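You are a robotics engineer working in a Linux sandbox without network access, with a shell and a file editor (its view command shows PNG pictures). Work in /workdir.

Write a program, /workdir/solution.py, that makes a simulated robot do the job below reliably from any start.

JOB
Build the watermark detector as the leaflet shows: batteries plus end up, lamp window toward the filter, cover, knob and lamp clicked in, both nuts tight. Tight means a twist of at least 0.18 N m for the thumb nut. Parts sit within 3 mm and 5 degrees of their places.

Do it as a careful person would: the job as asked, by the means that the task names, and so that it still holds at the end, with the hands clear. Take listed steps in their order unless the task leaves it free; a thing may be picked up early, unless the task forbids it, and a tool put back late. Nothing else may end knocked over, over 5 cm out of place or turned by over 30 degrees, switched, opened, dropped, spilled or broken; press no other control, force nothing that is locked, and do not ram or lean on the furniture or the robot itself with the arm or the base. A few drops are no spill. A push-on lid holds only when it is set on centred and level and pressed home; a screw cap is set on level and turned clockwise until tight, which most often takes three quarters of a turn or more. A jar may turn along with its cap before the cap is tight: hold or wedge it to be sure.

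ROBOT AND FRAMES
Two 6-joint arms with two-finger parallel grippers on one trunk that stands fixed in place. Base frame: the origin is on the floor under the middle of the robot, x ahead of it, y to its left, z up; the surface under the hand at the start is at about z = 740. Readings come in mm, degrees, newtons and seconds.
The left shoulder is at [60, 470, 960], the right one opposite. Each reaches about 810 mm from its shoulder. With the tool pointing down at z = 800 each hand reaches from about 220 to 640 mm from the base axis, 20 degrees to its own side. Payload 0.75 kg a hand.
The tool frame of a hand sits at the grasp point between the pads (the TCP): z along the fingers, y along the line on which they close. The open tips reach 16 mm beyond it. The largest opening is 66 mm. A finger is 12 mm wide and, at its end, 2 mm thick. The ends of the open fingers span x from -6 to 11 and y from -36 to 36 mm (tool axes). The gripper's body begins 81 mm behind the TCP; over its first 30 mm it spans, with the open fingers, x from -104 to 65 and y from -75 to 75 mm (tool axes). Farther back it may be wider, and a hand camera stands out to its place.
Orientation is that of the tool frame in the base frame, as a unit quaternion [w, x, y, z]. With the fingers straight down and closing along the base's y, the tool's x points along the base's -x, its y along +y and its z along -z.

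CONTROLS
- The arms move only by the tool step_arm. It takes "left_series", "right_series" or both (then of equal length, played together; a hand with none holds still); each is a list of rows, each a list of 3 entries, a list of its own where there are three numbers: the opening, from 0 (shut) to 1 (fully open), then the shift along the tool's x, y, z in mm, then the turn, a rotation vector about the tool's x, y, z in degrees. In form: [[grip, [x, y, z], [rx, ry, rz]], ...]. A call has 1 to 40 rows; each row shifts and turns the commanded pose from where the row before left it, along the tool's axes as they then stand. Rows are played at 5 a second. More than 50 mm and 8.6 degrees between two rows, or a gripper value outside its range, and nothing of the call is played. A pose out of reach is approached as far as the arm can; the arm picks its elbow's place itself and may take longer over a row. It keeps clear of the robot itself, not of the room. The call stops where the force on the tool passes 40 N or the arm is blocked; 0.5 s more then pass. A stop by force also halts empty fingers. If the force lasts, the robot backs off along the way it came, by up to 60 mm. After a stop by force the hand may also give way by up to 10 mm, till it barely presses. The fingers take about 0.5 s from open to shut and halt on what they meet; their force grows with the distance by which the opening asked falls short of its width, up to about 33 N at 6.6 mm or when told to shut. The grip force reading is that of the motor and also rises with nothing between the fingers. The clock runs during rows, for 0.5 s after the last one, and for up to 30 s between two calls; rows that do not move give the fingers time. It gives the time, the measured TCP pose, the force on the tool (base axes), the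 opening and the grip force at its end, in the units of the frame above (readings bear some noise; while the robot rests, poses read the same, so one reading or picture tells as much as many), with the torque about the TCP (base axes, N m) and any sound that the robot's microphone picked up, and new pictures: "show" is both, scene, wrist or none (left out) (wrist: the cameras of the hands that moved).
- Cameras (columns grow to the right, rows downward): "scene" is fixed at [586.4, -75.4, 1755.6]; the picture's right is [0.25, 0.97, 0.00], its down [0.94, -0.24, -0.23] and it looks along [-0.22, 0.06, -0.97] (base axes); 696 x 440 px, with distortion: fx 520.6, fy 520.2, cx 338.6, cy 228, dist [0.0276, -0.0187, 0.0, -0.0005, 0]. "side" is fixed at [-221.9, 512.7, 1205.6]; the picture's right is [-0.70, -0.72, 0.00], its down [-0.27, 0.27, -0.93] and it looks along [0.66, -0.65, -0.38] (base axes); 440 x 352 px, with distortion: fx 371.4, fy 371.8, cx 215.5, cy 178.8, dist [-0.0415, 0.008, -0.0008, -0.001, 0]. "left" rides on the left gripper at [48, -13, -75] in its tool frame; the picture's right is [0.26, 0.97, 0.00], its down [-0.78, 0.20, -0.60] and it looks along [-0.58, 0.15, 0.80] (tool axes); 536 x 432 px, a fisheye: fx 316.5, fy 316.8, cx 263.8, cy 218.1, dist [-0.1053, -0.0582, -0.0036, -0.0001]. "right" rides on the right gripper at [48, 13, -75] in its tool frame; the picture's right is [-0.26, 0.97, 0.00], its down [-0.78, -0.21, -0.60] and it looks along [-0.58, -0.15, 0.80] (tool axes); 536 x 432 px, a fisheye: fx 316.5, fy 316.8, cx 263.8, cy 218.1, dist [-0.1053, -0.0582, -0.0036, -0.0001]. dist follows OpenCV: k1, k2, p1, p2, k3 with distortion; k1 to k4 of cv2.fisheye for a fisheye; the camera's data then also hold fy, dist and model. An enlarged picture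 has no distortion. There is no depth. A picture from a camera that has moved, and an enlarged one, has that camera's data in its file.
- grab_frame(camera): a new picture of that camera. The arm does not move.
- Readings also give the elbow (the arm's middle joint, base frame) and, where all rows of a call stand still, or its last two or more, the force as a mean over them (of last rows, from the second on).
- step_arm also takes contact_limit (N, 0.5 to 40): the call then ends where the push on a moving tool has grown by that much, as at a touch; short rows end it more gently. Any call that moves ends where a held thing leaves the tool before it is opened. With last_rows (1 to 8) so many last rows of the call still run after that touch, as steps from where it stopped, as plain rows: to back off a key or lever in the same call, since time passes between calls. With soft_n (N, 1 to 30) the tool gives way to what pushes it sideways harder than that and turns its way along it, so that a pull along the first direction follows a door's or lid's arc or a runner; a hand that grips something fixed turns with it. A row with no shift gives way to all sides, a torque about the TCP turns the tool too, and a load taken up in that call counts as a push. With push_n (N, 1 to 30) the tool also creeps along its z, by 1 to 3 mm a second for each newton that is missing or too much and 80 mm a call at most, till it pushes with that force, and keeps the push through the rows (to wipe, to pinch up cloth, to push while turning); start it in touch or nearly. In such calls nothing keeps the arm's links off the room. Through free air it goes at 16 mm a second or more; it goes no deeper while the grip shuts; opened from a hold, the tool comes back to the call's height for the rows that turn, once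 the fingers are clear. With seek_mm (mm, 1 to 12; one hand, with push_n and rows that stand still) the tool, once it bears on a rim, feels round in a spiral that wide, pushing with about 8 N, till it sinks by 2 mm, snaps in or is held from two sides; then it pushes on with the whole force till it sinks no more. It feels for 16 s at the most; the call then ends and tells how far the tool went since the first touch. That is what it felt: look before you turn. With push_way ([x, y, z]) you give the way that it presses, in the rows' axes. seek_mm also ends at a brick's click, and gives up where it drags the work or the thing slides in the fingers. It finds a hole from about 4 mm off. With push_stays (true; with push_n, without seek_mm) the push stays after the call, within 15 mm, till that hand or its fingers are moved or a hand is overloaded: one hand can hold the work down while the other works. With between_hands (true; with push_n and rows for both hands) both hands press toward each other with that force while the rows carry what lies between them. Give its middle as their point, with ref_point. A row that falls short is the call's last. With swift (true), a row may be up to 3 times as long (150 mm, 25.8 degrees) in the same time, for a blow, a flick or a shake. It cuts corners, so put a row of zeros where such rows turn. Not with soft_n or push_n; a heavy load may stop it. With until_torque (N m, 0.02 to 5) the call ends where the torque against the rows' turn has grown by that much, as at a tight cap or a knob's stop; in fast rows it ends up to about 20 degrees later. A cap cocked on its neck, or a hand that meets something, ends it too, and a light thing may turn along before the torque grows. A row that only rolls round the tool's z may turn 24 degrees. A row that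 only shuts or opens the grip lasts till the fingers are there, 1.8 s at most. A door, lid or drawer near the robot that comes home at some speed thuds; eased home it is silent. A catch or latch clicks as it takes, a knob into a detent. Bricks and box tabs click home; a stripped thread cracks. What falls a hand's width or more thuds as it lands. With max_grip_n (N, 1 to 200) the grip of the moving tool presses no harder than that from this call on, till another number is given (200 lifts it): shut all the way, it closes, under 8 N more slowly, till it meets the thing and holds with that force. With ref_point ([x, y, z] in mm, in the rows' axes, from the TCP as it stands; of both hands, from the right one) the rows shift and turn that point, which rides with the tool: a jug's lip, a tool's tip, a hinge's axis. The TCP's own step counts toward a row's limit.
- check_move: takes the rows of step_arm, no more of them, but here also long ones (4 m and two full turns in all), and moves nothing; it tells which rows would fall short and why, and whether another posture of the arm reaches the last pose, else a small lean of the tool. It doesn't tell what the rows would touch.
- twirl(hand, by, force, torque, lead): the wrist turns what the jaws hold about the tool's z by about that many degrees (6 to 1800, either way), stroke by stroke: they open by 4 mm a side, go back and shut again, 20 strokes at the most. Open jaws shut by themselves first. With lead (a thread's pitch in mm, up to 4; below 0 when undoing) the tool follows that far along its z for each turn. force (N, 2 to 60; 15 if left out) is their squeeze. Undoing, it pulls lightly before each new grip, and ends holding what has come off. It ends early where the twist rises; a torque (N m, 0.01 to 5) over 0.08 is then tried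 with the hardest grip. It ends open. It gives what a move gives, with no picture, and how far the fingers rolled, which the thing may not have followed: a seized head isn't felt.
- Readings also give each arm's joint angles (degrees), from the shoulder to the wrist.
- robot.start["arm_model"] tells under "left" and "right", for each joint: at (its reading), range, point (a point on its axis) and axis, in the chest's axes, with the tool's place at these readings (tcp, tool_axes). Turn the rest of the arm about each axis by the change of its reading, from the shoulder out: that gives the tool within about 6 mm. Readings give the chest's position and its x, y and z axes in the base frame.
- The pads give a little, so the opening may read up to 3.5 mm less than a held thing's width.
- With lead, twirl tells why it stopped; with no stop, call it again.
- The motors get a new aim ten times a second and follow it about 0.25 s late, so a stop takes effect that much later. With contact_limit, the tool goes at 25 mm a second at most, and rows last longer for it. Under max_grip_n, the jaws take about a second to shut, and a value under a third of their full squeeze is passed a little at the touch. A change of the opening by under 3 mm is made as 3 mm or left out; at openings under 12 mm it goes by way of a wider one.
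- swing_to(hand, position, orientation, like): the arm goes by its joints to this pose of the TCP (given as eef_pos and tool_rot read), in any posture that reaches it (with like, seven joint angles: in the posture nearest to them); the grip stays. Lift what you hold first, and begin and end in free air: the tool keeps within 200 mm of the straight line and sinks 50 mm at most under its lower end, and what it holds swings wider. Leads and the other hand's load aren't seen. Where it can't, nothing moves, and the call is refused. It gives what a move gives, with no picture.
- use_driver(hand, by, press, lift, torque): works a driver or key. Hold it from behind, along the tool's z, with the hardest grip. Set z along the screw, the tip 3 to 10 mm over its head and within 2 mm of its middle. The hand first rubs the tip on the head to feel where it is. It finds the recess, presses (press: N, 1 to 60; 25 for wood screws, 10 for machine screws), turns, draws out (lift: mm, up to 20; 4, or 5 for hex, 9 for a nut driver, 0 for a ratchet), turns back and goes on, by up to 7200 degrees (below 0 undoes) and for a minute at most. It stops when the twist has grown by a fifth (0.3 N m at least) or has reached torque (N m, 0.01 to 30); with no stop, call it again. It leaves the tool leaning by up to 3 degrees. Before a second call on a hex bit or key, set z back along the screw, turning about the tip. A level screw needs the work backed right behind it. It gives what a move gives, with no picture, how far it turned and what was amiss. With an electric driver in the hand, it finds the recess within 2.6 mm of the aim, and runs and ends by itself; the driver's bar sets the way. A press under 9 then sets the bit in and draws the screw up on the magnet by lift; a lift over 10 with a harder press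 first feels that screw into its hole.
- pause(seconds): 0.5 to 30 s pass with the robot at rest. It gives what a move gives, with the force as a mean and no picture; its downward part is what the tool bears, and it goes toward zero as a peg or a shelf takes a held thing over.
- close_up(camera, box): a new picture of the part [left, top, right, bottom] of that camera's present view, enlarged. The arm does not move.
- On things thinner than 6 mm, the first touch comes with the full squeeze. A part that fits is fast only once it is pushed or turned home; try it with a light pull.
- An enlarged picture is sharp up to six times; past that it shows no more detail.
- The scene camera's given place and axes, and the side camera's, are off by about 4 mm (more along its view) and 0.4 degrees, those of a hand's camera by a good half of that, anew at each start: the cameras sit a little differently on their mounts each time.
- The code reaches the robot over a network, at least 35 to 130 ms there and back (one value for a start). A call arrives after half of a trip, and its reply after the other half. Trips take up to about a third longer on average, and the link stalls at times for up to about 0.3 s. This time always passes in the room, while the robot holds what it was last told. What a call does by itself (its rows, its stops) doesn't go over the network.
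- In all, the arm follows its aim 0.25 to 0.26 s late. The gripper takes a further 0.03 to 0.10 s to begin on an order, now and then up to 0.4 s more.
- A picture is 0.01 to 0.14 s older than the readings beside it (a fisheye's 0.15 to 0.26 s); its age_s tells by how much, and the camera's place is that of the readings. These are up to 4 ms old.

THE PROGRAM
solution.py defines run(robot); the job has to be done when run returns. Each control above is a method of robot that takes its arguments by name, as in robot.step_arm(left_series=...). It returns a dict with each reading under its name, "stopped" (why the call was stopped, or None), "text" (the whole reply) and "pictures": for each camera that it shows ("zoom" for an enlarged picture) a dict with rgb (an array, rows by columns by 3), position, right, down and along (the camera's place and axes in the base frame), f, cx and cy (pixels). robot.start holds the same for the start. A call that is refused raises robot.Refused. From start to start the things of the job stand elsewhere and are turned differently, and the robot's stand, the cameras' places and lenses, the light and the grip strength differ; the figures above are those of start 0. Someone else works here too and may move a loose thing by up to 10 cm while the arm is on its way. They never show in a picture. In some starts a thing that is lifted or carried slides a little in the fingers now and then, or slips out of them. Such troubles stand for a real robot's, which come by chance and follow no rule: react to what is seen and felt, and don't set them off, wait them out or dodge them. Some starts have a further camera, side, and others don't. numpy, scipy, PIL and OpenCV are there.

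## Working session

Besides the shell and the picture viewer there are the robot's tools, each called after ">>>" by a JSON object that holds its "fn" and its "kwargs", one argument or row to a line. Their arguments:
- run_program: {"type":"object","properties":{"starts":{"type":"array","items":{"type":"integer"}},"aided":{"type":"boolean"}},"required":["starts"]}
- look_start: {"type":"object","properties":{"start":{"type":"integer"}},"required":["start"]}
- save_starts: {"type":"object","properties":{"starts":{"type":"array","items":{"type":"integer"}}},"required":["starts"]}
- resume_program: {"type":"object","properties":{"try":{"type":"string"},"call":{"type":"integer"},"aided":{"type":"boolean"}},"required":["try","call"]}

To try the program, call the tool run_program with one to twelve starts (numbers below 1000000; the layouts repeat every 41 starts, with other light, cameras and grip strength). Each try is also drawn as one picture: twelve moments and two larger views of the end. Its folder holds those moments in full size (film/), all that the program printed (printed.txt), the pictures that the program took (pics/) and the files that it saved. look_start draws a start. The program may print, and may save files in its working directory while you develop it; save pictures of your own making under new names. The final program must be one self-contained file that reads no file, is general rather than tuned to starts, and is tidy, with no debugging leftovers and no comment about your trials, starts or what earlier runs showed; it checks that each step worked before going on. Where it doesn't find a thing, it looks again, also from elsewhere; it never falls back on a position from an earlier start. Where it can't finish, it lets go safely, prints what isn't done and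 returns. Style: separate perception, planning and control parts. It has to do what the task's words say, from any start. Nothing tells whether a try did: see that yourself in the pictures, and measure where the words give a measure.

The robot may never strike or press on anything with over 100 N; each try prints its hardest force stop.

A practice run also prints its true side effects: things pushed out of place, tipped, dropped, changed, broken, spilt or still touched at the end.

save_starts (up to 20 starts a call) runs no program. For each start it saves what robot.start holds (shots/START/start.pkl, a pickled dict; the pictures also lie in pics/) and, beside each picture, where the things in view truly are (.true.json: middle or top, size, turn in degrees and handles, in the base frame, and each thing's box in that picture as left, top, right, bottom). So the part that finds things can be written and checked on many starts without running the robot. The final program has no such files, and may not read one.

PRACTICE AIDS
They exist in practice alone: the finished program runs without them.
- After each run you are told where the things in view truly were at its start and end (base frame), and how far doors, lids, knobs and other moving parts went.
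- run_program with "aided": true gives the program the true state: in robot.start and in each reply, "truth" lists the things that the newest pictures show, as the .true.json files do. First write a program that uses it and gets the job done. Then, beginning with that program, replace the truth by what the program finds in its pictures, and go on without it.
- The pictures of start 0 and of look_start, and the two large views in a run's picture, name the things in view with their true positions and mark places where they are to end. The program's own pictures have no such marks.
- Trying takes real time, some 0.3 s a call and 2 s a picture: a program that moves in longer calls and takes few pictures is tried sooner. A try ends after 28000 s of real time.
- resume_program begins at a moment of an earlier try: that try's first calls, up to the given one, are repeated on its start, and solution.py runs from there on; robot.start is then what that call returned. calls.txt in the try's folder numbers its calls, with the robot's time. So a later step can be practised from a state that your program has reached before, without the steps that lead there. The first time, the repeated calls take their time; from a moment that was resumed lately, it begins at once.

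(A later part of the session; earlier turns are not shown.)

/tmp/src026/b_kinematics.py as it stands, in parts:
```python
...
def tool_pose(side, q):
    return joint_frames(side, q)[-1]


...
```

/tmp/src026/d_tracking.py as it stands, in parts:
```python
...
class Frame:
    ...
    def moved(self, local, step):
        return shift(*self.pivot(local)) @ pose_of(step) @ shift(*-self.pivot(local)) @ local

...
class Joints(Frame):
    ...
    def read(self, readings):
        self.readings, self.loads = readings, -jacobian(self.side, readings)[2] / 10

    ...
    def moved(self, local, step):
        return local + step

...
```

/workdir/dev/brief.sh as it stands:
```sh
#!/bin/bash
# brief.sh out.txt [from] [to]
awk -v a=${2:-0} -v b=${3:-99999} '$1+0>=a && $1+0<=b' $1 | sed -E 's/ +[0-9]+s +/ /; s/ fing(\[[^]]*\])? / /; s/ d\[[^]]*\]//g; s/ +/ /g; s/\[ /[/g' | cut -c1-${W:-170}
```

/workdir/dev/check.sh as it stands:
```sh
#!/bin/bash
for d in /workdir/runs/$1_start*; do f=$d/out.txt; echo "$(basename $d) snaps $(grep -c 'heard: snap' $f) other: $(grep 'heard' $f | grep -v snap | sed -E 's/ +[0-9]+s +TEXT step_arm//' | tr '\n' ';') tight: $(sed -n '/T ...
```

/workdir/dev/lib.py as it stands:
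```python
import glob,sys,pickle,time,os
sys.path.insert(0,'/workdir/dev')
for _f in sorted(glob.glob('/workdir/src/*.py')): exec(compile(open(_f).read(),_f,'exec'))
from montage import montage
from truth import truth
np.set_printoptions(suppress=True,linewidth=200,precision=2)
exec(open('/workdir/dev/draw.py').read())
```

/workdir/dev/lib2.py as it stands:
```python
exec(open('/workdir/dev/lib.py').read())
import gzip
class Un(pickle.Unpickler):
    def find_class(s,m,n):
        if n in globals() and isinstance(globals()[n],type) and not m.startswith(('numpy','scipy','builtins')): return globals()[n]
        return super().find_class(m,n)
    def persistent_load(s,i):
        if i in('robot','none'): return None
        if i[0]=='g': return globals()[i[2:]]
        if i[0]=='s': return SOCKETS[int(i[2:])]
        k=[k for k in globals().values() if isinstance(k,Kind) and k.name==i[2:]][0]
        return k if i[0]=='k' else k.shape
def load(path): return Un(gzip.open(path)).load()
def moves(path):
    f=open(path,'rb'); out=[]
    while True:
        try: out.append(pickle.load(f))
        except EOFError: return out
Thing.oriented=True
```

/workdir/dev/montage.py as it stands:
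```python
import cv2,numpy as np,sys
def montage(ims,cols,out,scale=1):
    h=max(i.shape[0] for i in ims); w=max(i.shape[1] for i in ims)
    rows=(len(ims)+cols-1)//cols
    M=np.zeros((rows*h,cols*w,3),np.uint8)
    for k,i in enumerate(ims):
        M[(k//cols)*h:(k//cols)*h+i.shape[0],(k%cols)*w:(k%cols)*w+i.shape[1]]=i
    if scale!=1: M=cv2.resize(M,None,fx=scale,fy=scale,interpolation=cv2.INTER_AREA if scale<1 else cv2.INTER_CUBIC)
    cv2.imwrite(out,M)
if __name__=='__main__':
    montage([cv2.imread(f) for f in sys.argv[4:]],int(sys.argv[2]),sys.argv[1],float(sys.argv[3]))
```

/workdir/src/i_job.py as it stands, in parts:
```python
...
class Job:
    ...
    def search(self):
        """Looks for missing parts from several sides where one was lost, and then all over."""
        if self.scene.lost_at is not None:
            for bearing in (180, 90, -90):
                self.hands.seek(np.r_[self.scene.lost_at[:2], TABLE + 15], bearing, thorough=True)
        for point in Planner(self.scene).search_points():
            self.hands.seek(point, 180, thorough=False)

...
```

```bash
cd /workdir; dev/check.sh 027 | cut -c1-60; for s in 36 38 39 86 91 52 53 97 64 119; do echo -n "$s: "; grep -E 'feel_twist|DRAW_TIGHT' runs/027_start$s/out.txt | sed -E 's/.*DRAW.*/|/; s/.*feel_twist ([-0-9.]+).*/\1/' | tr '\n' ' '; echo; done
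```

```text
027_start119 snaps 3 other:  tight: 246:-0.12 26:-0.07  0  r
027_start36 snaps 3 other:  tight: 214:-0.11 209:-0.07  0  r
027_start38 snaps 3 other:  tight: 157:-0.14 112:-0.05  0  r
027_start39 snaps 3 other:  tight: 62:-0.08 73:-0.02  0  rea
027_start52 snaps 3 other:  tight: 22:-0.15 40:-0.03  0  rea
027_start53 snaps 3 other:  tight: 280:-0.08 187:-0.04  0  r
027_start64 snaps 3 other:  tight: 181:-0.21 189:-0.06  0  r
027_start86 snaps 3 other:  tight: 205:-0.14 48:-0.06  0  re
027_start91 snaps 3 other:  tight: 90:-0.07 226:-0.05  0  re
027_start97 snaps 3 other:  tight: 26:-0.14 290:-0.06  0  re
36: | -0.01 0.36 | -0.00 0.16 0.09 0.13 0.19 0.18 0.19 0.23 0.24 0.36 | -0.02 0.26 
38: | 0.02 0.12 0.20 0.10 0.22 0.18 0.21 0.23 0.21 0.22 0.27 0.28 | -0.01 0.22 0.38 | 0.00 0.28 
39: | 0.01 0.15 0.14 0.13 0.15 0.16 0.16 0.18 0.21 0.20 0.23 0.24 0.24 0.22 0.26 0.01 0.31 | -0.00 0.29 | -0.01 0.19 0.29 
86: | 0.05 0.12 0.13 0.14 0.08 0.19 0.24 0.20 0.21 0.21 0.24 0.25 0.25 0.27 0.51 | -0.00 0.07 0.44 | 0.03 0.25 0.40 
91: | 0.02 0.22 0.26 0.42 | -0.01 0.17 0.19 0.23 0.27 | 0.01 0.28 
52: | 0.04 0.19 0.17 0.17 0.20 0.12 0.19 0.23 0.23 0.24 0.26 0.27 0.31 | -0.01 0.14 0.41 | -0.01 0.27 
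53: | -0.00 0.18 0.22 0.22 0.23 0.23 0.22 0.27 | -0.02 0.44 | 0.05 0.27 0.37 
97: | 0.01 0.25 0.40 | 0.04 0.11 0.17 0.16 0.23 0.16 0.17 0.22 0.26 0.23 0.26 0.27 0.30 | 0.04 0.21 0.41 
64: | 0.01 0.18 0.29 | 0.02 0.14 0.17 0.18 0.15 0.18 0.21 0.22 0.24 0.27 0.29 | -0.01 0.20 0.27 
119: | 0.03 0.38 | -0.03 0.16 0.20 0.23 0.24 | 0.00 0.40 
```

```bash
cd /workdir && for s in 38 119 86 91; do echo == $s; grep -B14 -A4 'TROUBLE' runs/027_start$s/out.txt | cut -c1-200; done | head -130
```

```text
== 38
  55    87s      dip 4.0 moved [ 0.03 -0.09 -0.68] F [-5.6 -1.9 11.4]
  57    89s      fingers 58 -> 58.6 F [-0.4 -0.2 -0.9]
  60    92s      look r fing[0.9] case[0.0, 0.0] d[ 0.1 -0.2  0.6] seen1 plate[0.96] d[-0.2 -0.2  0.7 -0.2  0.2  0.1]
  60    92s   SLIDE_CASE [-110.  -40.]
  63    99s    look r fing[0.9] case[0.95] d[-7.9 -3.9  0.1] seen1
  65   102s    trim [ 5.13  3.67 -0.05] -> [ 2.67  1.98 -0.04] n 1 h -31.6
  68   106s    look r fing[0.94] case[0.0, 0.0] d[ 1.5  1.  -0.2] seen0
  70   108s    trim [-2.81 -2.51 -0.05] -> [ 0.23  0.5  -0.27] n 2 h 58.0
  71   109s    dip 58.0 moved [ -1.61  -1.57 -18.4 ] F [-6.6 -4.1  4.1]
  74   112s    trim [ 0.32  0.81 -0.08] -> [-0.12  0.06 -0.3 ] n 3 h 54.1
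  75   113s    dip 54.1 moved [1.42 0.89 3.91] F [-16.4 -13.4   3.8]
  77   114s    trim [-1.3  -0.64 -0.31] -> [ 0.42 -0.27 -0.27] n 2 h 41.3
  78   115s    dip 41.3 moved [0.91 0.5  3.34] F [-14.3 -12.    3.3]
  78   115s    trim [-0.17 -0.5  -0.31] -> [-0.17 -0.5  -0.31] n 0 h 44.7
  78   115s    TROUBLE the fingers bear on something
  78   115s  FREE_HAND right
  80   119s  SURVEY
  91   125s   survey bridg:0:4 lamp:0:6 cover:0:4 nut:0:4 batte:0:5 carri:0:6 block:0:5 knob:0:7 plate:0:6 nut:0:6 filte:0:8 batte:0:6 ODD []
  91   125s  MAKE_ROOM
  91   125s   SLIDE_CASE [-110.  -40.]
  95   138s    look r fing[0.87] case[0.96] d[-2.  -1.2  0.2] seen1
  97   142s    trim [ 7.26  6.   -0.16] -> [ 1.07  0.56 -0.09] n 1 h 36.6
 100   147s    look r fing[0.94] case[0.96] d[2.4 2.2 1.3] seen1
 104   152s    trim [-5.62 -3.69  0.36] -> [-4.35 -3.76 -0.08] n 4 h 84.5
 105   153s    dip 84.5 moved [0.35 0.45 3.24] F [-16.1 -13.5   3.6]
 109   156s    trim [-4.72 -4.22 -0.11] -> [-2.86 -1.79 -0.02] n 4 h 88.1
 110   157s    dip 88.1 moved [0.82 0.43 2.05] F [-15.9 -12.2   4.6]
 113   159s    TEXT step_arm stops so far: 1 / stopped in row 1 (right hand): the arm was blocked Tz -0.01 0.0
 113   159s    TROUBLE stopped in row 1 (right hand): the arm was blocked; the commanded pose is now the measured one
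 113   159s  FREE_HAND right
 114   160s   TEXT step_arm stops so far: 1 Tz 0.0 -0.01
 115   161s   TEXT step_arm stops so far: 1 Tz -0.02 -0.03
 115   161s  SURVEY
== 119
 196   294s    look r fing case[0.0, 0.0] d[0.7 0.5 0.5] seen1 knob[0.92] d[-0.7 -1.1  0.5  2.6  0.6  0. ]
 197   294s   ENTER right knob [-66. -38.  32.]
 200   301s    look r fing case[0.89] d[ 0.6 -0.4 -1.2] seen2 knob[0.87] d[-0.1  0.2  0.3  0.2 -0.4 -0. ] incase[-66.8 -38.3  61.7] lean0.3 yaw-29.9 TRUE[-66.5 -38.7] z61.0 t1
 203   305s    look r fing case[0.91] d[0.2 0.  0.1] seen2 knob[0.87] d[-0.1  0.1  0.2  0.2 -0.3  0. ] incase[-65.3 -39.5  48.8] lean0.2 yaw-30.1 TRUE[-65.4 -39.7] z49.0 t1
 204   306s    trim [2.7  1.7  0.11] -> [ 0.36 -0.07  0.04] n 1 h 4.3
 205   308s    dip 9.3 moved [-0.61 -1.35 -8.18] F [0.3 2.  1. ]
 207   309s    look r fing case[0.94] d[-0.2 -0.3 -0.2] seen2 knob[0.87] d[-0.1  0.1  0.2  0.2 -0.1 -0. ] incase[-65.7 -38.5  39.9] lean0.4 yaw-30.0 TRUE[-66.5 -38.7] z39.0 t1
 207   309s   PUSH_HOME right knob [-66. -38.  32.]
 209   312s    dip 4.0 moved [ 0.09  0.1  -0.16] F [-7.  -6.4  8.9]
 210   314s    press 8 moved [-0.12 -0.12 -0.19] F [ 1.5  1.9 12.2]
 211   315s    press 14 moved [ 0.01 -0.12 -0.5 ] F [ 2.2  2.  24. ]
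 212   317s    press 20 moved [-0.   -0.1   0.14] F [ 3.7  2.8 29.3]
 213   318s    press 25 moved [ 0.01 -0.15  0.01] F [ 2.7  1.7 33.6]
 214   320s    TEXT step_arm stops so far: 1, the hardest at 42 N / stopped in row 4 (right hand): the force on the tool passed its limit at 42 N (the readings are from after the stop) Tz 0.0 -0.01
 214   320s    TROUBLE stopped in row 4 (right hand): the force on the tool passed its limit at 42 N (the readings are from after the stop); the commanded pose is now the measured one
 214   320s  FREE_HAND right
 215   320s   TEXT step_arm stops so far: 1, the hardest at 42 N Tz -0.02 0.03
 216   322s   TEXT step_arm stops so far: 1, the hardest at 42 N Tz 0.02 0.0
 217   324s   TEXT pause stops so far: 1, the hardest at 42 N Tz -0.03 -0.01
== 86
 172   262s    look r fing case[0.94] d[1.2 1.  0.2] seen2 batte[0.9] d[ 0.1 -0.2  0.  -0.3 -0.1  0. ] incase[-64.8   9.3  53.8] lean0.2 yaw-0.1 TRUE[-64.6   9.4] z54.0 t1
 175   265s    look r fing case[0.93] d[ 0.1  0.3 -0.1] seen2 batte[0.84] d[-0.3  0.1  0.   0.1  0.4  0. ] incase[-65.6   6.5  38.2] lean0.2 yaw-0.2 TRUE[-64.8   6.4] z38.0 t1
 181   271s    trim [0.89 1.92 0.24] -> [-0.3   0.02  0.06] n 6 h 4.2
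 182   272s    dip 9.2 moved [-1.19 -0.16 -8.9 ] F [1.5 0.3 0.5]
 184   273s    look r fing case[0.92] d[ 0.1 -0.3 -0.1] seen2 batte[0.86] d[ 0.2 -0.4  0.  -0.5 -0.3 -0. ] incase[-66.7   5.1  26.9] lean0.6 yaw-0.2 TRUE[-65.8   5.5] z27.0 t1
 184   273s   PUSH_HOME right batte [-66.   6.  18.]
 186   276s    dip 4.0 moved [ 0.08  0.02 -0.29] F [ 0.1 -1.8 11.5]
 189   278s    look r fing case[0.94] d[-0.1  0.3 -0.1] seen2 batte[0.85] d[-0.1  0.1  0.   0.2  0.1  0. ] incase[-66.9   6.8  17.9] lean0.3 yaw-0.1 TRUE[-66.8   6.5] z18.0 t1
 191   281s   fingers 33 -> 32.8 F [-0.6 -0.5  0. ]
 194   284s   look r fing[0.74] case[0.92] d[-0.2 -0.2  0.1] seen2 batte[0.8] d[-0.5  0.9 -0.  -0.1 -0.  -0. ] incase[-66.6   6.5  18. ] lean0.1 yaw0.0 TRUE[-65.8   6.5] z18.0 t0
 194   284s  FIT knob
 194   284s   TAKE left knob w22 lean20 direct1
 199   295s    look l fing[0.99] case[0.0, 0.0] d[-0.9 -0.9  0. ] seen0 knob[0.0, 0.0, 0.0] d[-0.7 -1.2  0.1 -0.   0.   0.3]
 199   295s    lose knob [432.15  69.63 747.99]
 199   295s    TROUBLE the dimmer knob is not where it was
 199   295s  FREE_HAND left
 201   300s  SURVEY
 210   304s   adopt knob 0.98  tilt 0 z 748
 210   304s   survey bridg:0:2 nut:0:1 lamp:0:2 block:0:2 nut:0:2 carri:0:2 cover:0:2 plate:0:3 filte:0:1 knob:0:1 ODD []
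--
 724  1012s     look l fing case[0.89] d[ 0.4 -0.4  0.2] seen2 nut[0.96] d[-0.  -0.1 -0.2  0.   0.4  0. ]
 726  1015s     dip 4.0 moved [ 0.24  1.05 -1.9 ] F [0.5 0.1 5.4]
 727  1016s     dip 4.0 moved [-0.02  0.07  0.01] F [-1.6  3.2  5.4]
 729  1018s     fingers 41 -> 40.6 F [ 1.5 -3.  -0.2]
 732  1022s     look l fing[0.99] case[0.91] d[ 0.3  0.  -0. ] seen2 nut[0.94] d[-0.2 -0.4  0.2  0.1  0.1  0.1]
 732  1022s   TAKE right nut w27 lean0 direct1
 737  1032s    look r fing[0.98] case[0.96] d[ 1.  -0.5 -0. ] seen2 nut[0.97] d[ 0.4 -0.5 -0.4  0.2 -0.1 -0.2]
 738  1034s    trim [0.44 0.09 0.06] -> [0.44 0.09 0.06] n 0 h 1.7
 741  1037s    look r fing[0.98] case[0.0, 0.0] d[-0.3 -0.1 -0.4] seen1 nut[0.95] d[-0.2  0.2  0.3 -0.1 -0.  -0.1]
 742  1039s    trim [0.59 0.79 0.04] -> [-0.15 -0.22 -0.06] n 1 h 1.1
 743  1040s    fingers 0 -> 25.7 F [1.1 1.7 6.7]
 746  1043s    look r fing case[0.97] d[-0.1 -0.2  0.4] seen2 nut[1.0] d[ 0.  -0.   0.1  0.4 -0.6  0. ]
 747  1043s   ENTER right nut [ 64. -14.  91.]
 748  1046s    TEXT step_arm stopped in row 6 (right hand): the held thing left the tool Tz 0.03 -0.01
 748  1046s    TROUBLE stopped in row 6 (right hand): the held thing left the tool; the commanded pose is now the measured one
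 748  1046s  FREE_HAND right
 749  1047s   lose nut [260.95 -18.01 858.85]
 750  1049s  SURVEY
 755  1053s   adopt nut 0.97  tilt 0 z 747
== 91
 159   225s     look l fing[0.97] case[0.0, 0.0] d[-0.  -0.2  0.1] seen1 knob[0.92] d[-0.3 -0.3  0.2  0.1  0.   0.4]
 159   225s     trim [ 0.08 -0.18  0.52] -> [ 0.08 -0.18  0.52] n 0 h 1.8
 160   227s     dip 1.8 moved [ 1.24 -1.5  -1.78] F [-2.   1.2  0.9]
 161   228s     trim [-1.63  1.69  0.6 ] -> [ 0.3  -0.6   0.61] n 1 h -0.8
 162   229s     fingers 0 -> 20.7 F [-6.4  5.5  1.2]
 165   232s     look l fing case[0.0, 0.0] d[-0.4  0.3 -0.1] seen1 knob[0.97] d[0.2 0.3 0.1 2.4 1.8 0. ]
 166   232s    SET_DOWN left knob None
 169   238s     look l fing case[0.9] d[-0.4  0.4 -2.3] seen2 knob[0.97] d[-0.   0.  -0.1 -0.1  0.4  0. ]
 172   243s     dip 4.0 moved [ 0.36 -0.81 -0.59] F [-0.4 -2.3 10.5]
 174   245s     fingers 36 -> 35.9 F [ 0.8 -0.1  0.3]
 177   248s     look l fing[0.97] case[0.9] d[-0.1  0.3 -0.5] seen2 knob[0.94] d[ 2.8 -2.9  0.5 -0.  -0.  -0. ]
 177   248s   TAKE right knob w22 lean0 direct1
 182   259s    look r fing[0.98] case[0.89] d[ 0.8 -0.8  0.7] seen1 knob[0.0, 0.0, 0.0] d[ 0.6 -0.4 -0.5  0.   0.1 -0.1]
 182   259s    lose knob [333.77 -55.52 748.  ]
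 182   259s    TROUBLE the dimmer knob is not where it was
 182   259s  FREE_HAND right
 184   263s  SURVEY
 195   267s   adopt knob 0.96  tilt 0 z 748
 195   267s   survey block:0:6 bridg:0:7 nut:0:5 nut:0:6 plate:0:6 cover:0:4 filte:0:7 carri:0:5 lamp:0:6 knob:0:5 ODD []
```

```bash
cd /workdir && cat > /tmp/p.py <<'EOF'
exec(open('/workdir/dev/lib2.py').read())
for m in moves('runs/027_start38/moves.pkl'):
    if 60<=m['call']<=79 or 92<=m['call']<=145: print(m['call'],m['who'][-3:],'c',m['c'].round(1),'q',m['q'].round(1),'minq2 %.1f'%m['cmds'][:,2].min(),'tcp',tool_pose(m['side'],m['q'])[:3,3].round(),'cmd',tool_pose(m['side'],m['c'])[:3,3].round(),m['F'].round())
EOF
python3 /tmp/p.py | cut -c1-230 | head -48; W=200 dev/brief.sh runs/027_start119/out.txt 207 300 | head -40; grep -n snap runs/027_start119/out.txt | cut -c1-150
```

```text
61 ['travel', 'move', 'steer'] c [ 39.7  66.5  14.    7.5  91.3 -31.2] q [ 39.6  65.8  13.6   7.3  92.5 -30.9] minq2 10.2 tcp [522. -54. 888.] cmd [523. -52. 878.] [-2. -2.  2.]
64 ['glide', 'move', 'steer'] c [ 39.5  68.2  14.    7.8  87.9 -31.8] q [ 39.6  71.2  10.9   7.6  89.6 -31.5] minq2 11.3 tcp [527. -48. 845.] cmd [531. -47. 862.] [ 0. -0. -1.]
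65 ['grip', 'trim', 'trim'] c [ 39.5  68.2  14.    7.8  87.  -31.8] q [ 39.6  72.   11.    7.6  88.8 -31.6] minq2 14.0 tcp [528. -48. 836.] cmd [533. -45. 863.] [ 0.  1. -1.]
66 ['glide', 'move', 'steer'] c [ 39.5  69.2  23.2   7.9  75.9 -33. ] q [ 39.6  65.5  22.1   7.7  76.8 -32.7] minq2 11.5 tcp [545. -35. 852.] cmd [539. -41. 804.] [-14. -11.   4.]
69 ['reach', 'trim', 'trim'] c [ 39.5  69.2  23.2   7.9  78.4 -33. ] q [ 39.6  65.6  22.8   7.9  78.2 -33.1] minq2 23.2 tcp [539. -39. 846.] cmd [532. -47. 803.] [-8. -7.  4.]
70 ['reach', 'trim', 'trim'] c [ 39.5  69.2  23.2   7.9  77.1 -33. ] q [ 39.5  65.1  22.1   7.8  78.4 -32.9] minq2 23.2 tcp [542. -38. 856.] cmd [535. -44. 803.] [-13. -10.   4.]
71 ['dip', 'dip', 'steer'] c [ 39.5  69.6  23.2   7.9  77.1 -33. ] q [ 39.5  66.   23.6   7.8  77.  -32.8] minq2 23.2 tcp [540. -39. 837.] cmd [535. -44. 799.] [-7. -4.  4.]
72 ['reach', 'trim', 'trim'] c [ 39.5  69.6  23.2   7.9  76.3 -33. ] q [ 39.6  65.1  22.6   7.8  77.  -32.9] minq2 23.2 tcp [544. -36. 853.] cmd [537. -43. 800.] [-16. -13.   4.]
73 ['reach', 'trim', 'trim'] c [ 39.5  69.6  23.2   7.9  77.9 -33. ] q [ 39.6  65.7  23.3   7.8  77.9 -32.9] minq2 23.2 tcp [539. -40. 842.] cmd [532. -46. 799.] [-13. -10.   4.]
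74 ['reach', 'trim', 'trim'] c [ 39.5  69.6  23.2   7.9  76.7 -33. ] q [ 39.6  65.1  22.9   7.8  77.6 -33. ] minq2 23.2 tcp [542. -38. 852.] cmd [536. -44. 800.] [-16. -13.   4.]
75 ['dip', 'dip', 'steer'] c [ 39.5  69.6  23.2   7.9  76.7 -33. ] q [ 39.5  65.   22.3   7.8  77.7 -33. ] minq2 23.2 tcp [543. -37. 856.] cmd [536. -44. 800.] [-16. -13.   4.]
76 ['reach', 'trim', 'trim'] c [ 39.5  69.6  23.2   7.9  78.2 -33. ] q [ 39.5  66.   23.2   7.8  78.2 -32.9] minq2 23.2 tcp [539. -41. 839.] cmd [532. -47. 799.] [-6. -7.  4.]
77 ['reach', 'trim', 'trim'] c [ 39.5  69.6  23.2   8.1  76.7 -33. ] q [ 39.5  65.6  24.2   8.   76.5 -33. ] minq2 23.2 tcp [540. -38. 839.] cmd [535. -43. 800.] [-14. -12.   4.]
78 ['dip', 'dip', 'steer'] c [ 39.5  69.6  23.2   8.1  76.7 -33. ] q [ 39.5  65.6  23.6   8.   76.8 -33.1] minq2 23.2 tcp [541. -38. 842.] cmd [535. -43. 800.] [-14. -12.   3.]
79 ['attempt', 'free_hand', 'relax'] c [ 39.5  63.5  23.2   8.1  76.6 -33.1] q [ 39.6  65.2  22.8   7.8  77.2 -32.8] minq2 23.2 tcp [543. -37. 851.] cmd [545. -34. 868.] [-1. -1. -0.]
93 ['travel', 'move', 'steer'] c [ 39.8  66.1  14.    7.5  90.6 -31.1] q [ 39.7  62.9  18.    7.3  89.4 -31.1] minq2 11.3 tcp [523. -52. 895.] cmd [524. -49. 883.] [-7. -6.  1.]
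96 ['glide', 'move', 'steer'] c [ 39.5  68.3  14.    7.9  88.  -32. ] q [ 39.6  64.8  14.4   7.8  88.6 -31.9] minq2 11.5 tcp [531. -46. 897.] cmd [530. -47. 861.] [-6. -5.  4.]
97 ['grip', 'trim', 'trim'] c [ 39.5  68.3  14.    7.9  85.4 -32. ] q [ 39.6  62.8  17.2   7.9  84.8 -32.2] minq2 14.0 tcp [537. -40. 906.] cmd [537. -42. 863.] [-12.  -9.   4.]
98 ['glide', 'move', 'steer'] c [ 39.7  69.6  19.8   7.7  77.9 -32.5] q [ 39.7  64.5  19.8   7.5  78.3 -32.4] minq2 17.7 tcp [548. -33. 876.] cmd [540. -37. 819.] [-9. -6.  5.]
101 ['reach', 'trim', 'trim'] c [ 39.7  69.6  19.8   7.9  79.8 -32.5] q [ 39.7  65.   20.9   7.8  79.4 -32.6] minq2 19.8 tcp [541. -36. 863.] cmd [535. -41. 818.] [-6. -5.  4.]
102 ['reach', 'trim', 'trim'] c [ 39.7  69.6  19.8   7.6  78.7 -32.5] q [ 39.7  64.1  19.3   7.7  79.5 -32.6] minq2 19.8 tcp [546. -33. 883.] cmd [538. -39. 818.] [-9. -7.  5.]
103 ['reach', 'trim', 'trim'] c [ 39.7  69.6  19.8   7.6  80.9 -32.5] q [ 39.7  64.6  21.5   7.5  80.2 -32.5] minq2 19.8 tcp [539. -40. 863.] cmd [532. -44. 817.] [-15. -12.   3.]
104 ['reach', 'trim', 'trim'] c [ 39.7  69.6  19.8   7.9  78.4 -32.5] q [ 39.7  63.8  20.4   7.7  78.4 -32.8] minq2 19.8 tcp [546. -32. 881.] cmd [538. -38. 819.] [-16. -13.   4.]
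105 ['dip', 'dip', 'steer'] c [ 39.7  69.6  19.8   7.9  78.4 -32.5] q [ 39.7  63.8  19.8   7.7  78.7 -32.8] minq2 19.8 tcp [547. -32. 884.] cmd [538. -38. 819.] [-16. -14.   4.]
106 ['reach', 'trim', 'trim'] c [ 39.7  69.6  19.8   7.9  80.6 -32.5] q [ 39.7  64.8  20.4   7.9  80.  -32.6] minq2 19.8 tcp [540. -36. 867.] cmd [532. -42. 817.] [-7. -8.  5.]
107 ['reach', 'trim', 'trim'] c [ 39.7  69.6  19.8   7.5  79.1 -32.5] q [ 39.7  63.9  20.    7.7  79.8 -32.6] minq2 19.8 tcp [543. -35. 880.] cmd [537. -40. 818.] [-15. -13.   4.]
108 ['reach', 'trim', 'trim'] c [ 39.7  69.6  19.8   7.5  80.4 -32.5] q [ 39.7  64.7  20.6   7.5  79.7 -32.6] minq2 19.8 tcp [541. -37. 867.] cmd [534. -43. 817.] [-7. -6.  4.]
109 ['reach', 'trim', 'trim'] c [ 39.7  69.6  19.8   7.5  79.  -32.5] q [ 39.7  63.7  19.8   7.5  79.6 -32.6] minq2 19.8 tcp [545. -34. 884.] cmd [538. -40. 818.] [-16. -13.   4.]
110 ['dip', 'dip', 'steer'] c [ 39.7  69.6  19.8   7.5  79.  -32.5] q [ 39.7  63.7  19.4   7.5  79.6 -32.6] minq2 19.8 tcp [546. -34. 886.] cmd [538. -40. 818.] [-16. -12.   5.]
111 ['reach', 'trim', 'trim'] c [ 39.7  69.6  19.8   7.9  81.  -32.5] q [ 39.7  63.8  19.9   7.9  81.2 -32.7] minq2 19.8 tcp [540. -37. 881.] cmd [531. -43. 817.] [-15. -14.   3.]
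112 ['reach', 'trim', 'trim'] c [ 39.7  69.6  19.8   7.6  80.  -32.5] q [ 39.7  63.1  18.6   7.7  81.1 -32.4] minq2 19.8 tcp [544. -35. 897.] cmd [535. -42. 817.] [-16. -13.   4.]
113 ['reach', 'trim', 'trim'] c [ 39.7  62.7  17.8   7.6  82.  -32.4] q [ 39.7  62.7  17.8   7.6  82.  -32.4] minq2 19.8 tcp [543. -35. 905.] cmd [543. -35. 905.] [-8. -6. -0.]
114 ['attempt', 'free_hand', 'relax'] c [ 39.7  60.6  17.4   7.7  81.8 -32.4] q [ 39.7  62.9  17.7   7.7  81.7 -32.4] minq2 17.4 tcp [544. -34. 904.] cmd [546. -33. 931.] [ 1.  1. -1.]
115 ['glide', 'move', 'steer'] c [ 39.7  60.6  17.4   7.7  81.8 -32.4] q [ 39.7  62.9  17.7   7.7  81.6 -32.4] minq2 17.4 tcp [544. -34. 905.] cmd [546. -33. 931.] [ 2.  0. -2.]
117 ['travel', 'move', 'steer'] c [ 86.6 -20.4 124.9   2.4  71.5   1.6] q [ 86.3 -19.4 124.9   2.6  71.9   1.3] minq2 20.9 tcp [  68. -215.  983.] cmd [  67. -214.  987.] [2. 4. 2.]
129 ['travel', 'move', 'steer'] c [ 39.5  66.2  14.    7.4  90.7 148.4] q [ 39.4  64.3  20.3   7.3  88.1 148.2] minq2 11.5 tcp [523. -57. 868.] cmd [526. -53. 882.] [2. 1. 1.]
132 ['glide', 'move', 'steer'] c [ 39.2  60.1  22.9   7.9  82.4 147.3] q [ 39.3  63.7  21.4   7.9  83.4 147.5] minq2 20.8 tcp [534. -47. 872.] cmd [537. -46. 903.] [5. 5. 0.]
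133 ['glide', 'move', 'steer'] c [ 39.5  64.3  33.5   8.1  70.4 146.1] q [ 39.3  64.6  34.2   8.2  69.9 145.9] minq2 21.9 tcp [532. -49. 794.] cmd [533. -46. 802.] [2. 2. 2.]
136 ['reach', 'trim', 'trim'] c [ 39.5  64.3  33.5   8.1  71.2 146.1] q [ 39.3  64.9  34.    8.2  70.8 146. ] minq2 33.5 tcp [530. -51. 792.] cmd [531. -48. 801.] [ 0. -0.  3.]
137 ['reach', 'trim', 'trim'] c [ 39.5  64.3  33.5   8.1  71.5 146.1] q [ 39.4  64.7  34.4   8.2  71.  146. ] minq2 33.5 tcp [528. -51. 792.] cmd [530. -48. 801.] [-4. -4.  1.]
138 ['grip', 'sf', 'set_fingers'] c [ 39.5  64.3  33.5   8.1  71.5 146.1] q [ 39.4  64.8  34.1   8.1  71.2 146. ] minq2 33.5 tcp [528. -51. 792.] cmd [530. -48. 801.] [-2. -1.  4.]
141 ['glide', 'move', 'steer'] c [ 44.3  35.4  87.4   9.1  44.1 148.2] q [ 43.6  38.1  87.1   8.5  43.9 148.2] minq2 34.4 tcp [ 419. -100.  791.] cmd [417. -90. 814.] [ 9.  5. -3.]
142 ['make_room', 'slide_case', 'relax'] c [ 43.6  36.5  86.8   8.6  43.8 148.2] q [ 43.6  38.1  87.2   8.5  43.8 148.2] minq2 86.8 tcp [ 419. -100.  791.] cmd [424. -95. 808.] [ 2.  2. -5.]
143 ['slide_case', 'sf', 'set_fingers'] c [ 43.6  36.5  86.8   8.6  43.8 148.2] q [ 43.6  38.   87.2   8.5  43.8 148.2] minq2 86.8 tcp [ 420. -100.  792.] cmd [424. -95. 808.] [ 0. -0.  0.]
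144 ['glide', 'move', 'steer'] c [ 43.6  26.6  81.9   7.5  57.2 150.1] q [ 43.6  29.   83.2   7.7  56.5 149.6] minq2 81.9 tcp [418. -99. 886.] cmd [423. -94. 914.] [ 0.  0. -2.]
 207 look r case[0.94] seen2 knob[0.87] incase[-65.7 -38.5 39.9] lean0.4 yaw-30.0 TRUE[-66.5 -38.7] z39.0 t1
 207 PUSH_HOME right knob [-66. -38. 32.]
 209 dip 4.0 moved [0.09 0.1 -0.16] F [-7. -6.4 8.9]
 210 press 8 moved [-0.12 -0.12 -0.19] F [1.5 1.9 12.2]
 211 press 14 moved [0.01 -0.12 -0.5 ] F [2.2 2. 24. ]
 212 press 20 moved [-0. -0.1 0.14] F [3.7 2.8 29.3]
 213 press 25 moved [0.01 -0.15 0.01] F [2.7 1.7 33.6]
 214 TEXT step_arm stops so far: 1, the hardest at 42 N / stopped in row 4 (right hand): the force on the tool passed its limit at 42 N (the readings are from after the stop) Tz 0.0 -0.01
 214 TROUBLE stopped in row 4 (right hand): the force on the tool passed its limit at 42 N (the readings are from after the stop); the commanded pose is now the measured one
 214 FREE_HAND right
 215 TEXT step_arm stops so far: 1, the hardest at 42 N Tz -0.02 0.03
 216 TEXT step_arm stops so far: 1, the hardest at 42 N Tz 0.02 0.0
 217 TEXT pause stops so far: 1, the hardest at 42 N Tz -0.03 -0.01
 218 look r case[0.91] seen2 knob[0.87] incase[-69.2 -36.2 75.5] lean1.8 yaw-29.9 TRUE[-68.7 -35.9] z74.0 t3
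 218 SET_DOWN right
 219 TEXT swing_to stops so far: 1, the hardest at 42 N Tz 0.01 -0.03
 220 TEXT step_arm stops so far: 1, the hardest at 42 N Tz 0.02 -0.01
 221 TEXT pause stops so far: 1, the hardest at 42 N Tz 0.0 -0.01
 222 look r case[1.0] seen2 knob[0.89]
 223 TEXT step_arm stops so far: 1, the hardest at 42 N Tz 0.0 -0.01
 224 TEXT step_arm stops so far: 1, the hardest at 42 N Tz -0.02 0.05
 225 TEXT step_arm stops so far: 1, the hardest at 42 N Tz -0.04 0.03
 225 dip 4.0 moved [0.19 -0. -0.2 ] F [-4.5 -1.2 20.4]
 226 TEXT step_arm stops so far: 1, the hardest at 42 N Tz 0.03 0.01
 227 TEXT step_arm stops so far: 1, the hardest at 42 N Tz 0.01 0.06
 227 fingers 36 -> 35.3 F [0.1 -3.2 2.8]
 228 TEXT step_arm stops so far: 1, the hardest at 42 N Tz -0.05 0.01
 229 TEXT pause stops so far: 1, the hardest at 42 N Tz 0.0 0.01
 230 look r case[1.0] seen2 knob[0.9]
 230 SURVEY
 231 TEXT step_arm stops so far: 1, the hardest at 42 N Tz -0.01 0.04
 239 survey nut:0:4 nut:0:6 cover:0:4 bridg:0:6 block:0:4 carri:0:4 knob:0:6 plate:0:5 lamp:0:4 filte:0:6 ODD []
 239 FIT knob
 239 TAKE right knob w22 lean0 direct1
 240 TEXT swing_to stops so far: 1, the hardest at 42 N Tz 0.03 0.03
 241 TEXT step_arm stops so far: 1, the hardest at 42 N Tz 0.01 0.03
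 242 TEXT pause stops so far: 1, the hardest at 42 N Tz -0.01 0.02
 243 look r case[1.0] seen2 knob[0.88]
 244 TEXT step_arm stops so far: 1, the hardest at 42 N Tz -0.01 0.0
 244 trim [-0.13 -0.17 -0.23] -> [-0.13 -0.17 -0.23] n 0 h 0.7
176: 271   394s    TEXT step_arm heard: snap / stops so far: 1, the hardest at 42 N Tz -0.02 -0.06
227: 311   443s    TEXT step_arm heard: snap / stops so far: 1, the hardest at 42 N Tz 0.03 -0.03
506: 525   738s    TEXT step_arm heard: snap / stops so far: 1, the hardest at 42 N Tz 0.02 -0.04
```

```bash
cd /workdir && cat > /tmp/p.py <<'EOF'
exec(open('/workdir/dev/lib2.py').read())
R=[]
for f in sorted(glob.glob('runs/02[2-7]_start*/moves.pkl')):
    for m in moves(f):
        if m['who'][-1]=='steer' and m['who'][-2]=='move':
            e=tool_pose(m['side'],m['q'])[:3,3]-tool_pose(m['side'],m['c']-m['lag'])[:3,3]
            R.append((m['c'][2],m['c'][1],np.linalg.norm(e),m['cmds'][:,2].min(),f[5:17],m['call'],m['who'][-3],m['c'][4]))
A=np.array([r[:4] for r in R])
for lo,hi in zip([0,15,18,21,24,27,30,35,40,50],[15,18,21,24,27,30,35,40,50,200]):
    s=(A[:,0]>=lo)&(A[:,0]<hi); t=(A[:,3]>=lo)&(A[:,3]<hi)
    print(lo,hi,s.sum(),np.percentile(A[s,2],[50,90,100]) if s.any() else '','| by min',t.sum(),np.percentile(A[t,2],[50,90,100]) if t.any() else '')
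for r in R:
    if r[0]<32: print('%.0f %.0f err %.0f min %.0f %s %d %s q4 %.0f'%r)
EOF
python3 /tmp/p.py | head -120
```

```text
0 15 10 [ 4.8  24.44 44.79] | by min 22 [ 2.71 22.02 54.53]
15 18 3 [1.46 2.16 2.33] | by min 9 [ 2.33 21.66 67.61]
18 21 6 [ 1.8  34.94 67.61] | by min 15 [ 1.97  4.48 15.17]
21 24 11 [ 3.46 15.17 54.53] | by min 32 [2.09 4.7  6.53]
24 27 30 [ 2.7   9.05 12.17] | by min 49 [ 2.46  6.12 12.17]
27 30 63 [2.66 4.89 6.53] | by min 97 [ 1.76  4.95 10.33]
30 35 140 [ 2.16  6.55 15.09] | by min 185 [ 1.89  5.71 23.52]
35 40 202 [ 1.89  5.51 21.76] | by min 262 [ 1.8   6.15 21.76]
40 50 661 [ 1.74  4.94 23.52] | by min 821 [ 1.67  4.54 20.28]
50 200 6251 [ 1.39  3.09 20.67] | by min 5885 [ 1.39  3.08 20.67]
31 63 err 1 min 29 022_start10/ 117 travel q4 66
32 65 err 2 min 31 022_start10/ 120 glide q4 63
29 62 err 3 min 29 022_start10/ 129 glide q4 66
29 65 err 3 min 29 022_start10/ 223 glide q4 89
30 67 err 3 min 30 022_start10/ 224 glide q4 85
29 63 err 3 min 29 022_start10/ 229 glide q4 89
31 63 err 1 min 29 022_start14/ 76 travel q4 63
30 63 err 7 min 27 022_start14/ 212 travel q4 75
31 65 err 2 min 30 022_start14/ 215 glide q4 73
32 67 err 3 min 31 022_start14/ 216 glide q4 70
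30 62 err 4 min 30 022_start14/ 221 glide q4 73
31 59 err 1 min 31 022_start14/ 429 travel q4 86
31 66 err 2 min 25 022_start17/ 297 travel q4 80
32 67 err 1 min 30 022_start17/ 300 glide q4 77
32 68 err 2 min 31 022_start17/ 301 glide q4 76
31 66 err 7 min 31 022_start17/ 305 glide q4 77
32 66 err 2 min 31 022_start17/ 309 glide q4 77
31 63 err 1 min 31 022_start17/ 313 glide q4 79
28 59 err 1 min 12 022_start18/ 438 travel q4 87
29 63 err 1 min 29 022_start18/ 441 glide q4 86
32 61 err 9 min 30 022_start18/ 448 glide q4 82
26 59 err 9 min 26 022_start18/ 459 glide q4 89
31 62 err 3 min 30 022_start19/ 90 travel q4 89
32 64 err 4 min 31 022_start19/ 93 glide q4 87
30 61 err 0 min 30 022_start19/ 99 glide q4 88
31 59 err 12 min 11 022_start19/ 371 travel q4 74
27 59 err 1 min 27 022_start19/ 397 glide q4 77
29 59 err 5 min 28 022_start19/ 500 travel q4 79
28 60 err 3 min 28 022_start19/ 503 glide q4 77
31 63 err 4 min 31 022_start21/ 183 glide q4 67
29 60 err 4 min 29 022_start21/ 199 glide q4 69
25 63 err 3 min 25 022_start22/ 408 travel q4 81
28 64 err 2 min 25 022_start22/ 411 glide q4 78
30 65 err 1 min 28 022_start22/ 412 glide q4 75
25 61 err 12 min 25 022_start22/ 416 glide q4 81
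14 64 err 1 min 14 023_start24/ 82 travel q4 94
30 57 err 3 min 17 023_start24/ 85 glide q4 84
27 60 err 7 min 27 023_start24/ 366 glide q4 72
20 62 err 1 min 20 023_start27/ 111 travel q4 92
28 58 err 3 min 23 023_start27/ 114 glide q4 85
26 61 err 2 min 11 023_start27/ 485 travel q4 90
27 62 err 1 min 25 023_start27/ 488 glide q4 88
27 66 err 2 min 27 023_start27/ 496 glide q4 86
24 61 err 1 min 24 023_start27/ 504 glide q4 92
14 63 err 3 min 10 023_start27/ 508 glide q4 104
32 55 err 1 min 32 023_start30/ 92 glide q4 93
25 60 err 3 min 25 023_start31/ 38 travel q4 95
32 61 err 2 min 32 023_start31/ 294 travel q4 78
16 64 err 2 min 16 025_start24/ 86 travel q4 93
30 56 err 4 min 18 025_start24/ 89 glide q4 84
29 65 err 1 min 29 025_start24/ 120 travel q4 82
29 62 err 6 min 29 025_start24/ 124 glide q4 83
30 63 err 1 min 28 025_start26/ 151 travel q4 79
28 66 err 1 min 28 025_start26/ 154 glide q4 78
30 68 err 6 min 30 025_start26/ 155 glide q4 75
28 64 err 5 min 28 025_start26/ 167 glide q4 79
26 62 err 3 min 26 025_start26/ 168 glide q4 81
20 62 err 0 min 20 025_start27/ 111 travel q4 91
27 58 err 1 min 22 025_start27/ 114 glide q4 86
24 63 err 1 min 24 025_start28/ 100 travel q4 92
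31 62 err 10 min 27 025_start28/ 103 glide q4 85
31 59 err 4 min 31 025_start28/ 111 glide q4 85
29 61 err 1 min 29 025_start30/ 167 travel q4 89
30 55 err 12 min 30 025_start30/ 227 glide q4 67
24 60 err 1 min 24 025_start31/ 38 travel q4 95
32 56 err 9 min 27 025_start31/ 41 glide q4 90
20 61 err 2 min 20 026_start24/ 86 travel q4 91
30 56 err 5 min 22 026_start24/ 89 glide q4 84
31 63 err 3 min 21 026_start25/ 350 travel q4 70
29 64 err 5 min 29 026_start25/ 353 glide q4 69
28 68 err 6 min 28 026_start25/ 364 glide q4 68
28 68 err 2 min 28 026_start25/ 365 glide q4 68
25 63 err 3 min 25 026_start25/ 372 glide q4 72
22 65 err 2 min 22 026_start25/ 376 glide q4 76
27 65 err 1 min 24 026_start26/ 192 travel q4 80
29 66 err 1 min 28 026_start26/ 195 glide q4 78
30 68 err 2 min 29 026_start26/ 196 glide q4 75
28 63 err 3 min 28 026_start26/ 200 glide q4 78
26 64 err 5 min 24 026_start26/ 500 travel q4 82
27 65 err 2 min 26 026_start26/ 503 glide q4 78
30 66 err 1 min 28 026_start26/ 504 glide q4 75
26 62 err 2 min 26 026_start26/ 508 glide q4 80
20 62 err 2 min 20 026_start27/ 110 travel q4 91
27 58 err 3 min 22 026_start27/ 113 glide q4 85
28 63 err 3 min 24 026_start27/ 160 travel q4 79
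30 63 err 1 min 29 026_start27/ 163 glide q4 76
31 65 err 1 min 30 026_start27/ 177 glide q4 75
23 64 err 3 min 23 026_start27/ 184 glide q4 82
24 62 err 4 min 23 026_start27/ 281 travel q4 85
26 60 err 1 min 23 026_start27/ 284 glide q4 83
21 68 err 2 min 21 026_start27/ 304 glide q4 84
23 66 err 2 min 21 026_start27/ 305 glide q4 83
15 68 err 1 min 15 026_start27/ 314 glide q4 90
30 59 err 3 min 12 026_start27/ 495 travel q4 88
32 64 err 9 min 32 026_start27/ 512 glide q4 84
27 59 err 1 min 27 026_start27/ 521 glide q4 90
25 63 err 3 min 25 026_start28/ 426 travel q4 91
30 63 err 2 min 25 026_start28/ 429 glide q4 86
29 60 err 2 min 29 026_start28/ 434 glide q4 88
29 63 err 4 min 27 026_start29/ 442 travel q4 76
30 64 err 6 min 29 026_start29/ 445 glide q4 74
31 61 err 1 min 31 026_start29/ 453 glide q4 74
27 61 err 3 min 25 026_start30/ 164 travel q4 89
31 64 err 0 min 28 026_start30/ 167 glide q4 84
31 60 err 4 min 31 026_start30/ 174 glide q4 85
29 62 err 1 min 28 026_start30/ 483 travel q4 87
30 63 err 2 min 30 026_start30/ 486 glide q4 84
29 60 err 5 min 29 026_start30/ 491 glide q4 85
25 59 err 1 min 25 026_start31/ 38 travel q4 95
32 55 err 10 min 27 026_start31/ 41 glide q4 89Exception ignored on flushing sys.stdout:
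BrokenPipeError: [Errno 32] Broken pipe
```

```bash
cd /workdir && python3 - <<'EOF'
import glob,re,collections
C=collections.Counter(); N=collections.Counter()
for f in sorted(glob.glob('runs/02[2-7]_start*/out.txt')):
    L=open(f).read().split('\n'); part=''; lastF=None
    for i,l in enumerate(L):
        if 'PUSH_HOME' in l: part=l.split()[4]; lastF=0
        m=re.search(r'press (\d+) moved.*F \[(.*)\]',l)
        if m:
            N[part,int(m[1])]+=1
            if int(m[1])==30: print(f,l[:120])
        if 'heard: snap' in l:
            m2=re.search(r'press (\d+)',L[i+1]); C[part,m2[1] if m2 else 'other']+=1
print(sorted(C.items())); print(sorted(N.items()))
EOF
python3 dev/montage.py view/a.png 2 0.8 runs/027_start119/ov/0207.jpg $(ls runs/027_start119/ov/026*.jpg | tail -1); grep -A12 'PUSH_HOME right knob' runs/027_start119/out.txt | grep -v 'TEXT.*stops so far: 1, the hardest at 42 N Tz' | tail -9 | cut -c1-170
```

```text
[(('cover', '14'), 14), (('cover', '8'), 15), (('cover', 'other'), 1), (('knob', '14'), 14), (('knob', '20'), 5), (('knob', '8'), 8), (('knob', 'other'), 5), (('lamp', '14'), 24), (('lamp', '20'), 4), (('lamp', '8'), 2), (('lamp', 'other'), 3)]
[(('cover', 8), 29), (('cover', 14), 14), (('knob', 8), 28), (('knob', 14), 20), (('knob', 20), 6), (('knob', 25), 1), (('lamp', 8), 33), (('lamp', 14), 31), (('lamp', 20), 7), (('lamp', 25), 3)]
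 214   320s    TROUBLE stopped in row 4 (right hand): the force on the tool passed its limit at 42 N (the readings are from after the stop); the commanded pose is now the
 214   320s  FREE_HAND right
 218   324s   look r fing case[0.91] d[-0.7  0.2  0.4] seen2 knob[0.87] d[-0.1  0.   0.2 -0.1  0.1  0. ] incase[-69.2 -36.2  75.5] lean1.8 yaw-29.9 TRUE[-68.7 -35.9] z74.
--
 270   392s   PUSH_HOME right knob [-66. -38.  32.]
 272   395s    dip 4.0 moved [ 0.02 -0.02  0.  ] F [-2.  -1.8 11.5]
 275   397s    look r fing case[0.94] d[ 0.   0.3 -0.1] seen2 knob[0.84] d[-0.2 -0.   0.2  0.1  0.3  0. ] incase[-66.  -38.6  32.7] lean0.4 yaw-29.9 TRUE[-65.5 -37.7] z32
 277   400s   fingers 29 -> 28.8 F [-1.2 -0.8 -0.6]
 280   403s   look r fing[0.93] case[0.93] d[-0.4 -0.   0.2] seen2 knob[0.86] d[ 0.6  0.  -0.2  0.  -0.   0. ] incase[-66.3 -38.   32. ] lean0.0 yaw-30.0 TRUE[-65.5 -37.7ls: cannot access 'runs/027_start119/ov/026*.jpg': No such file or directory
```

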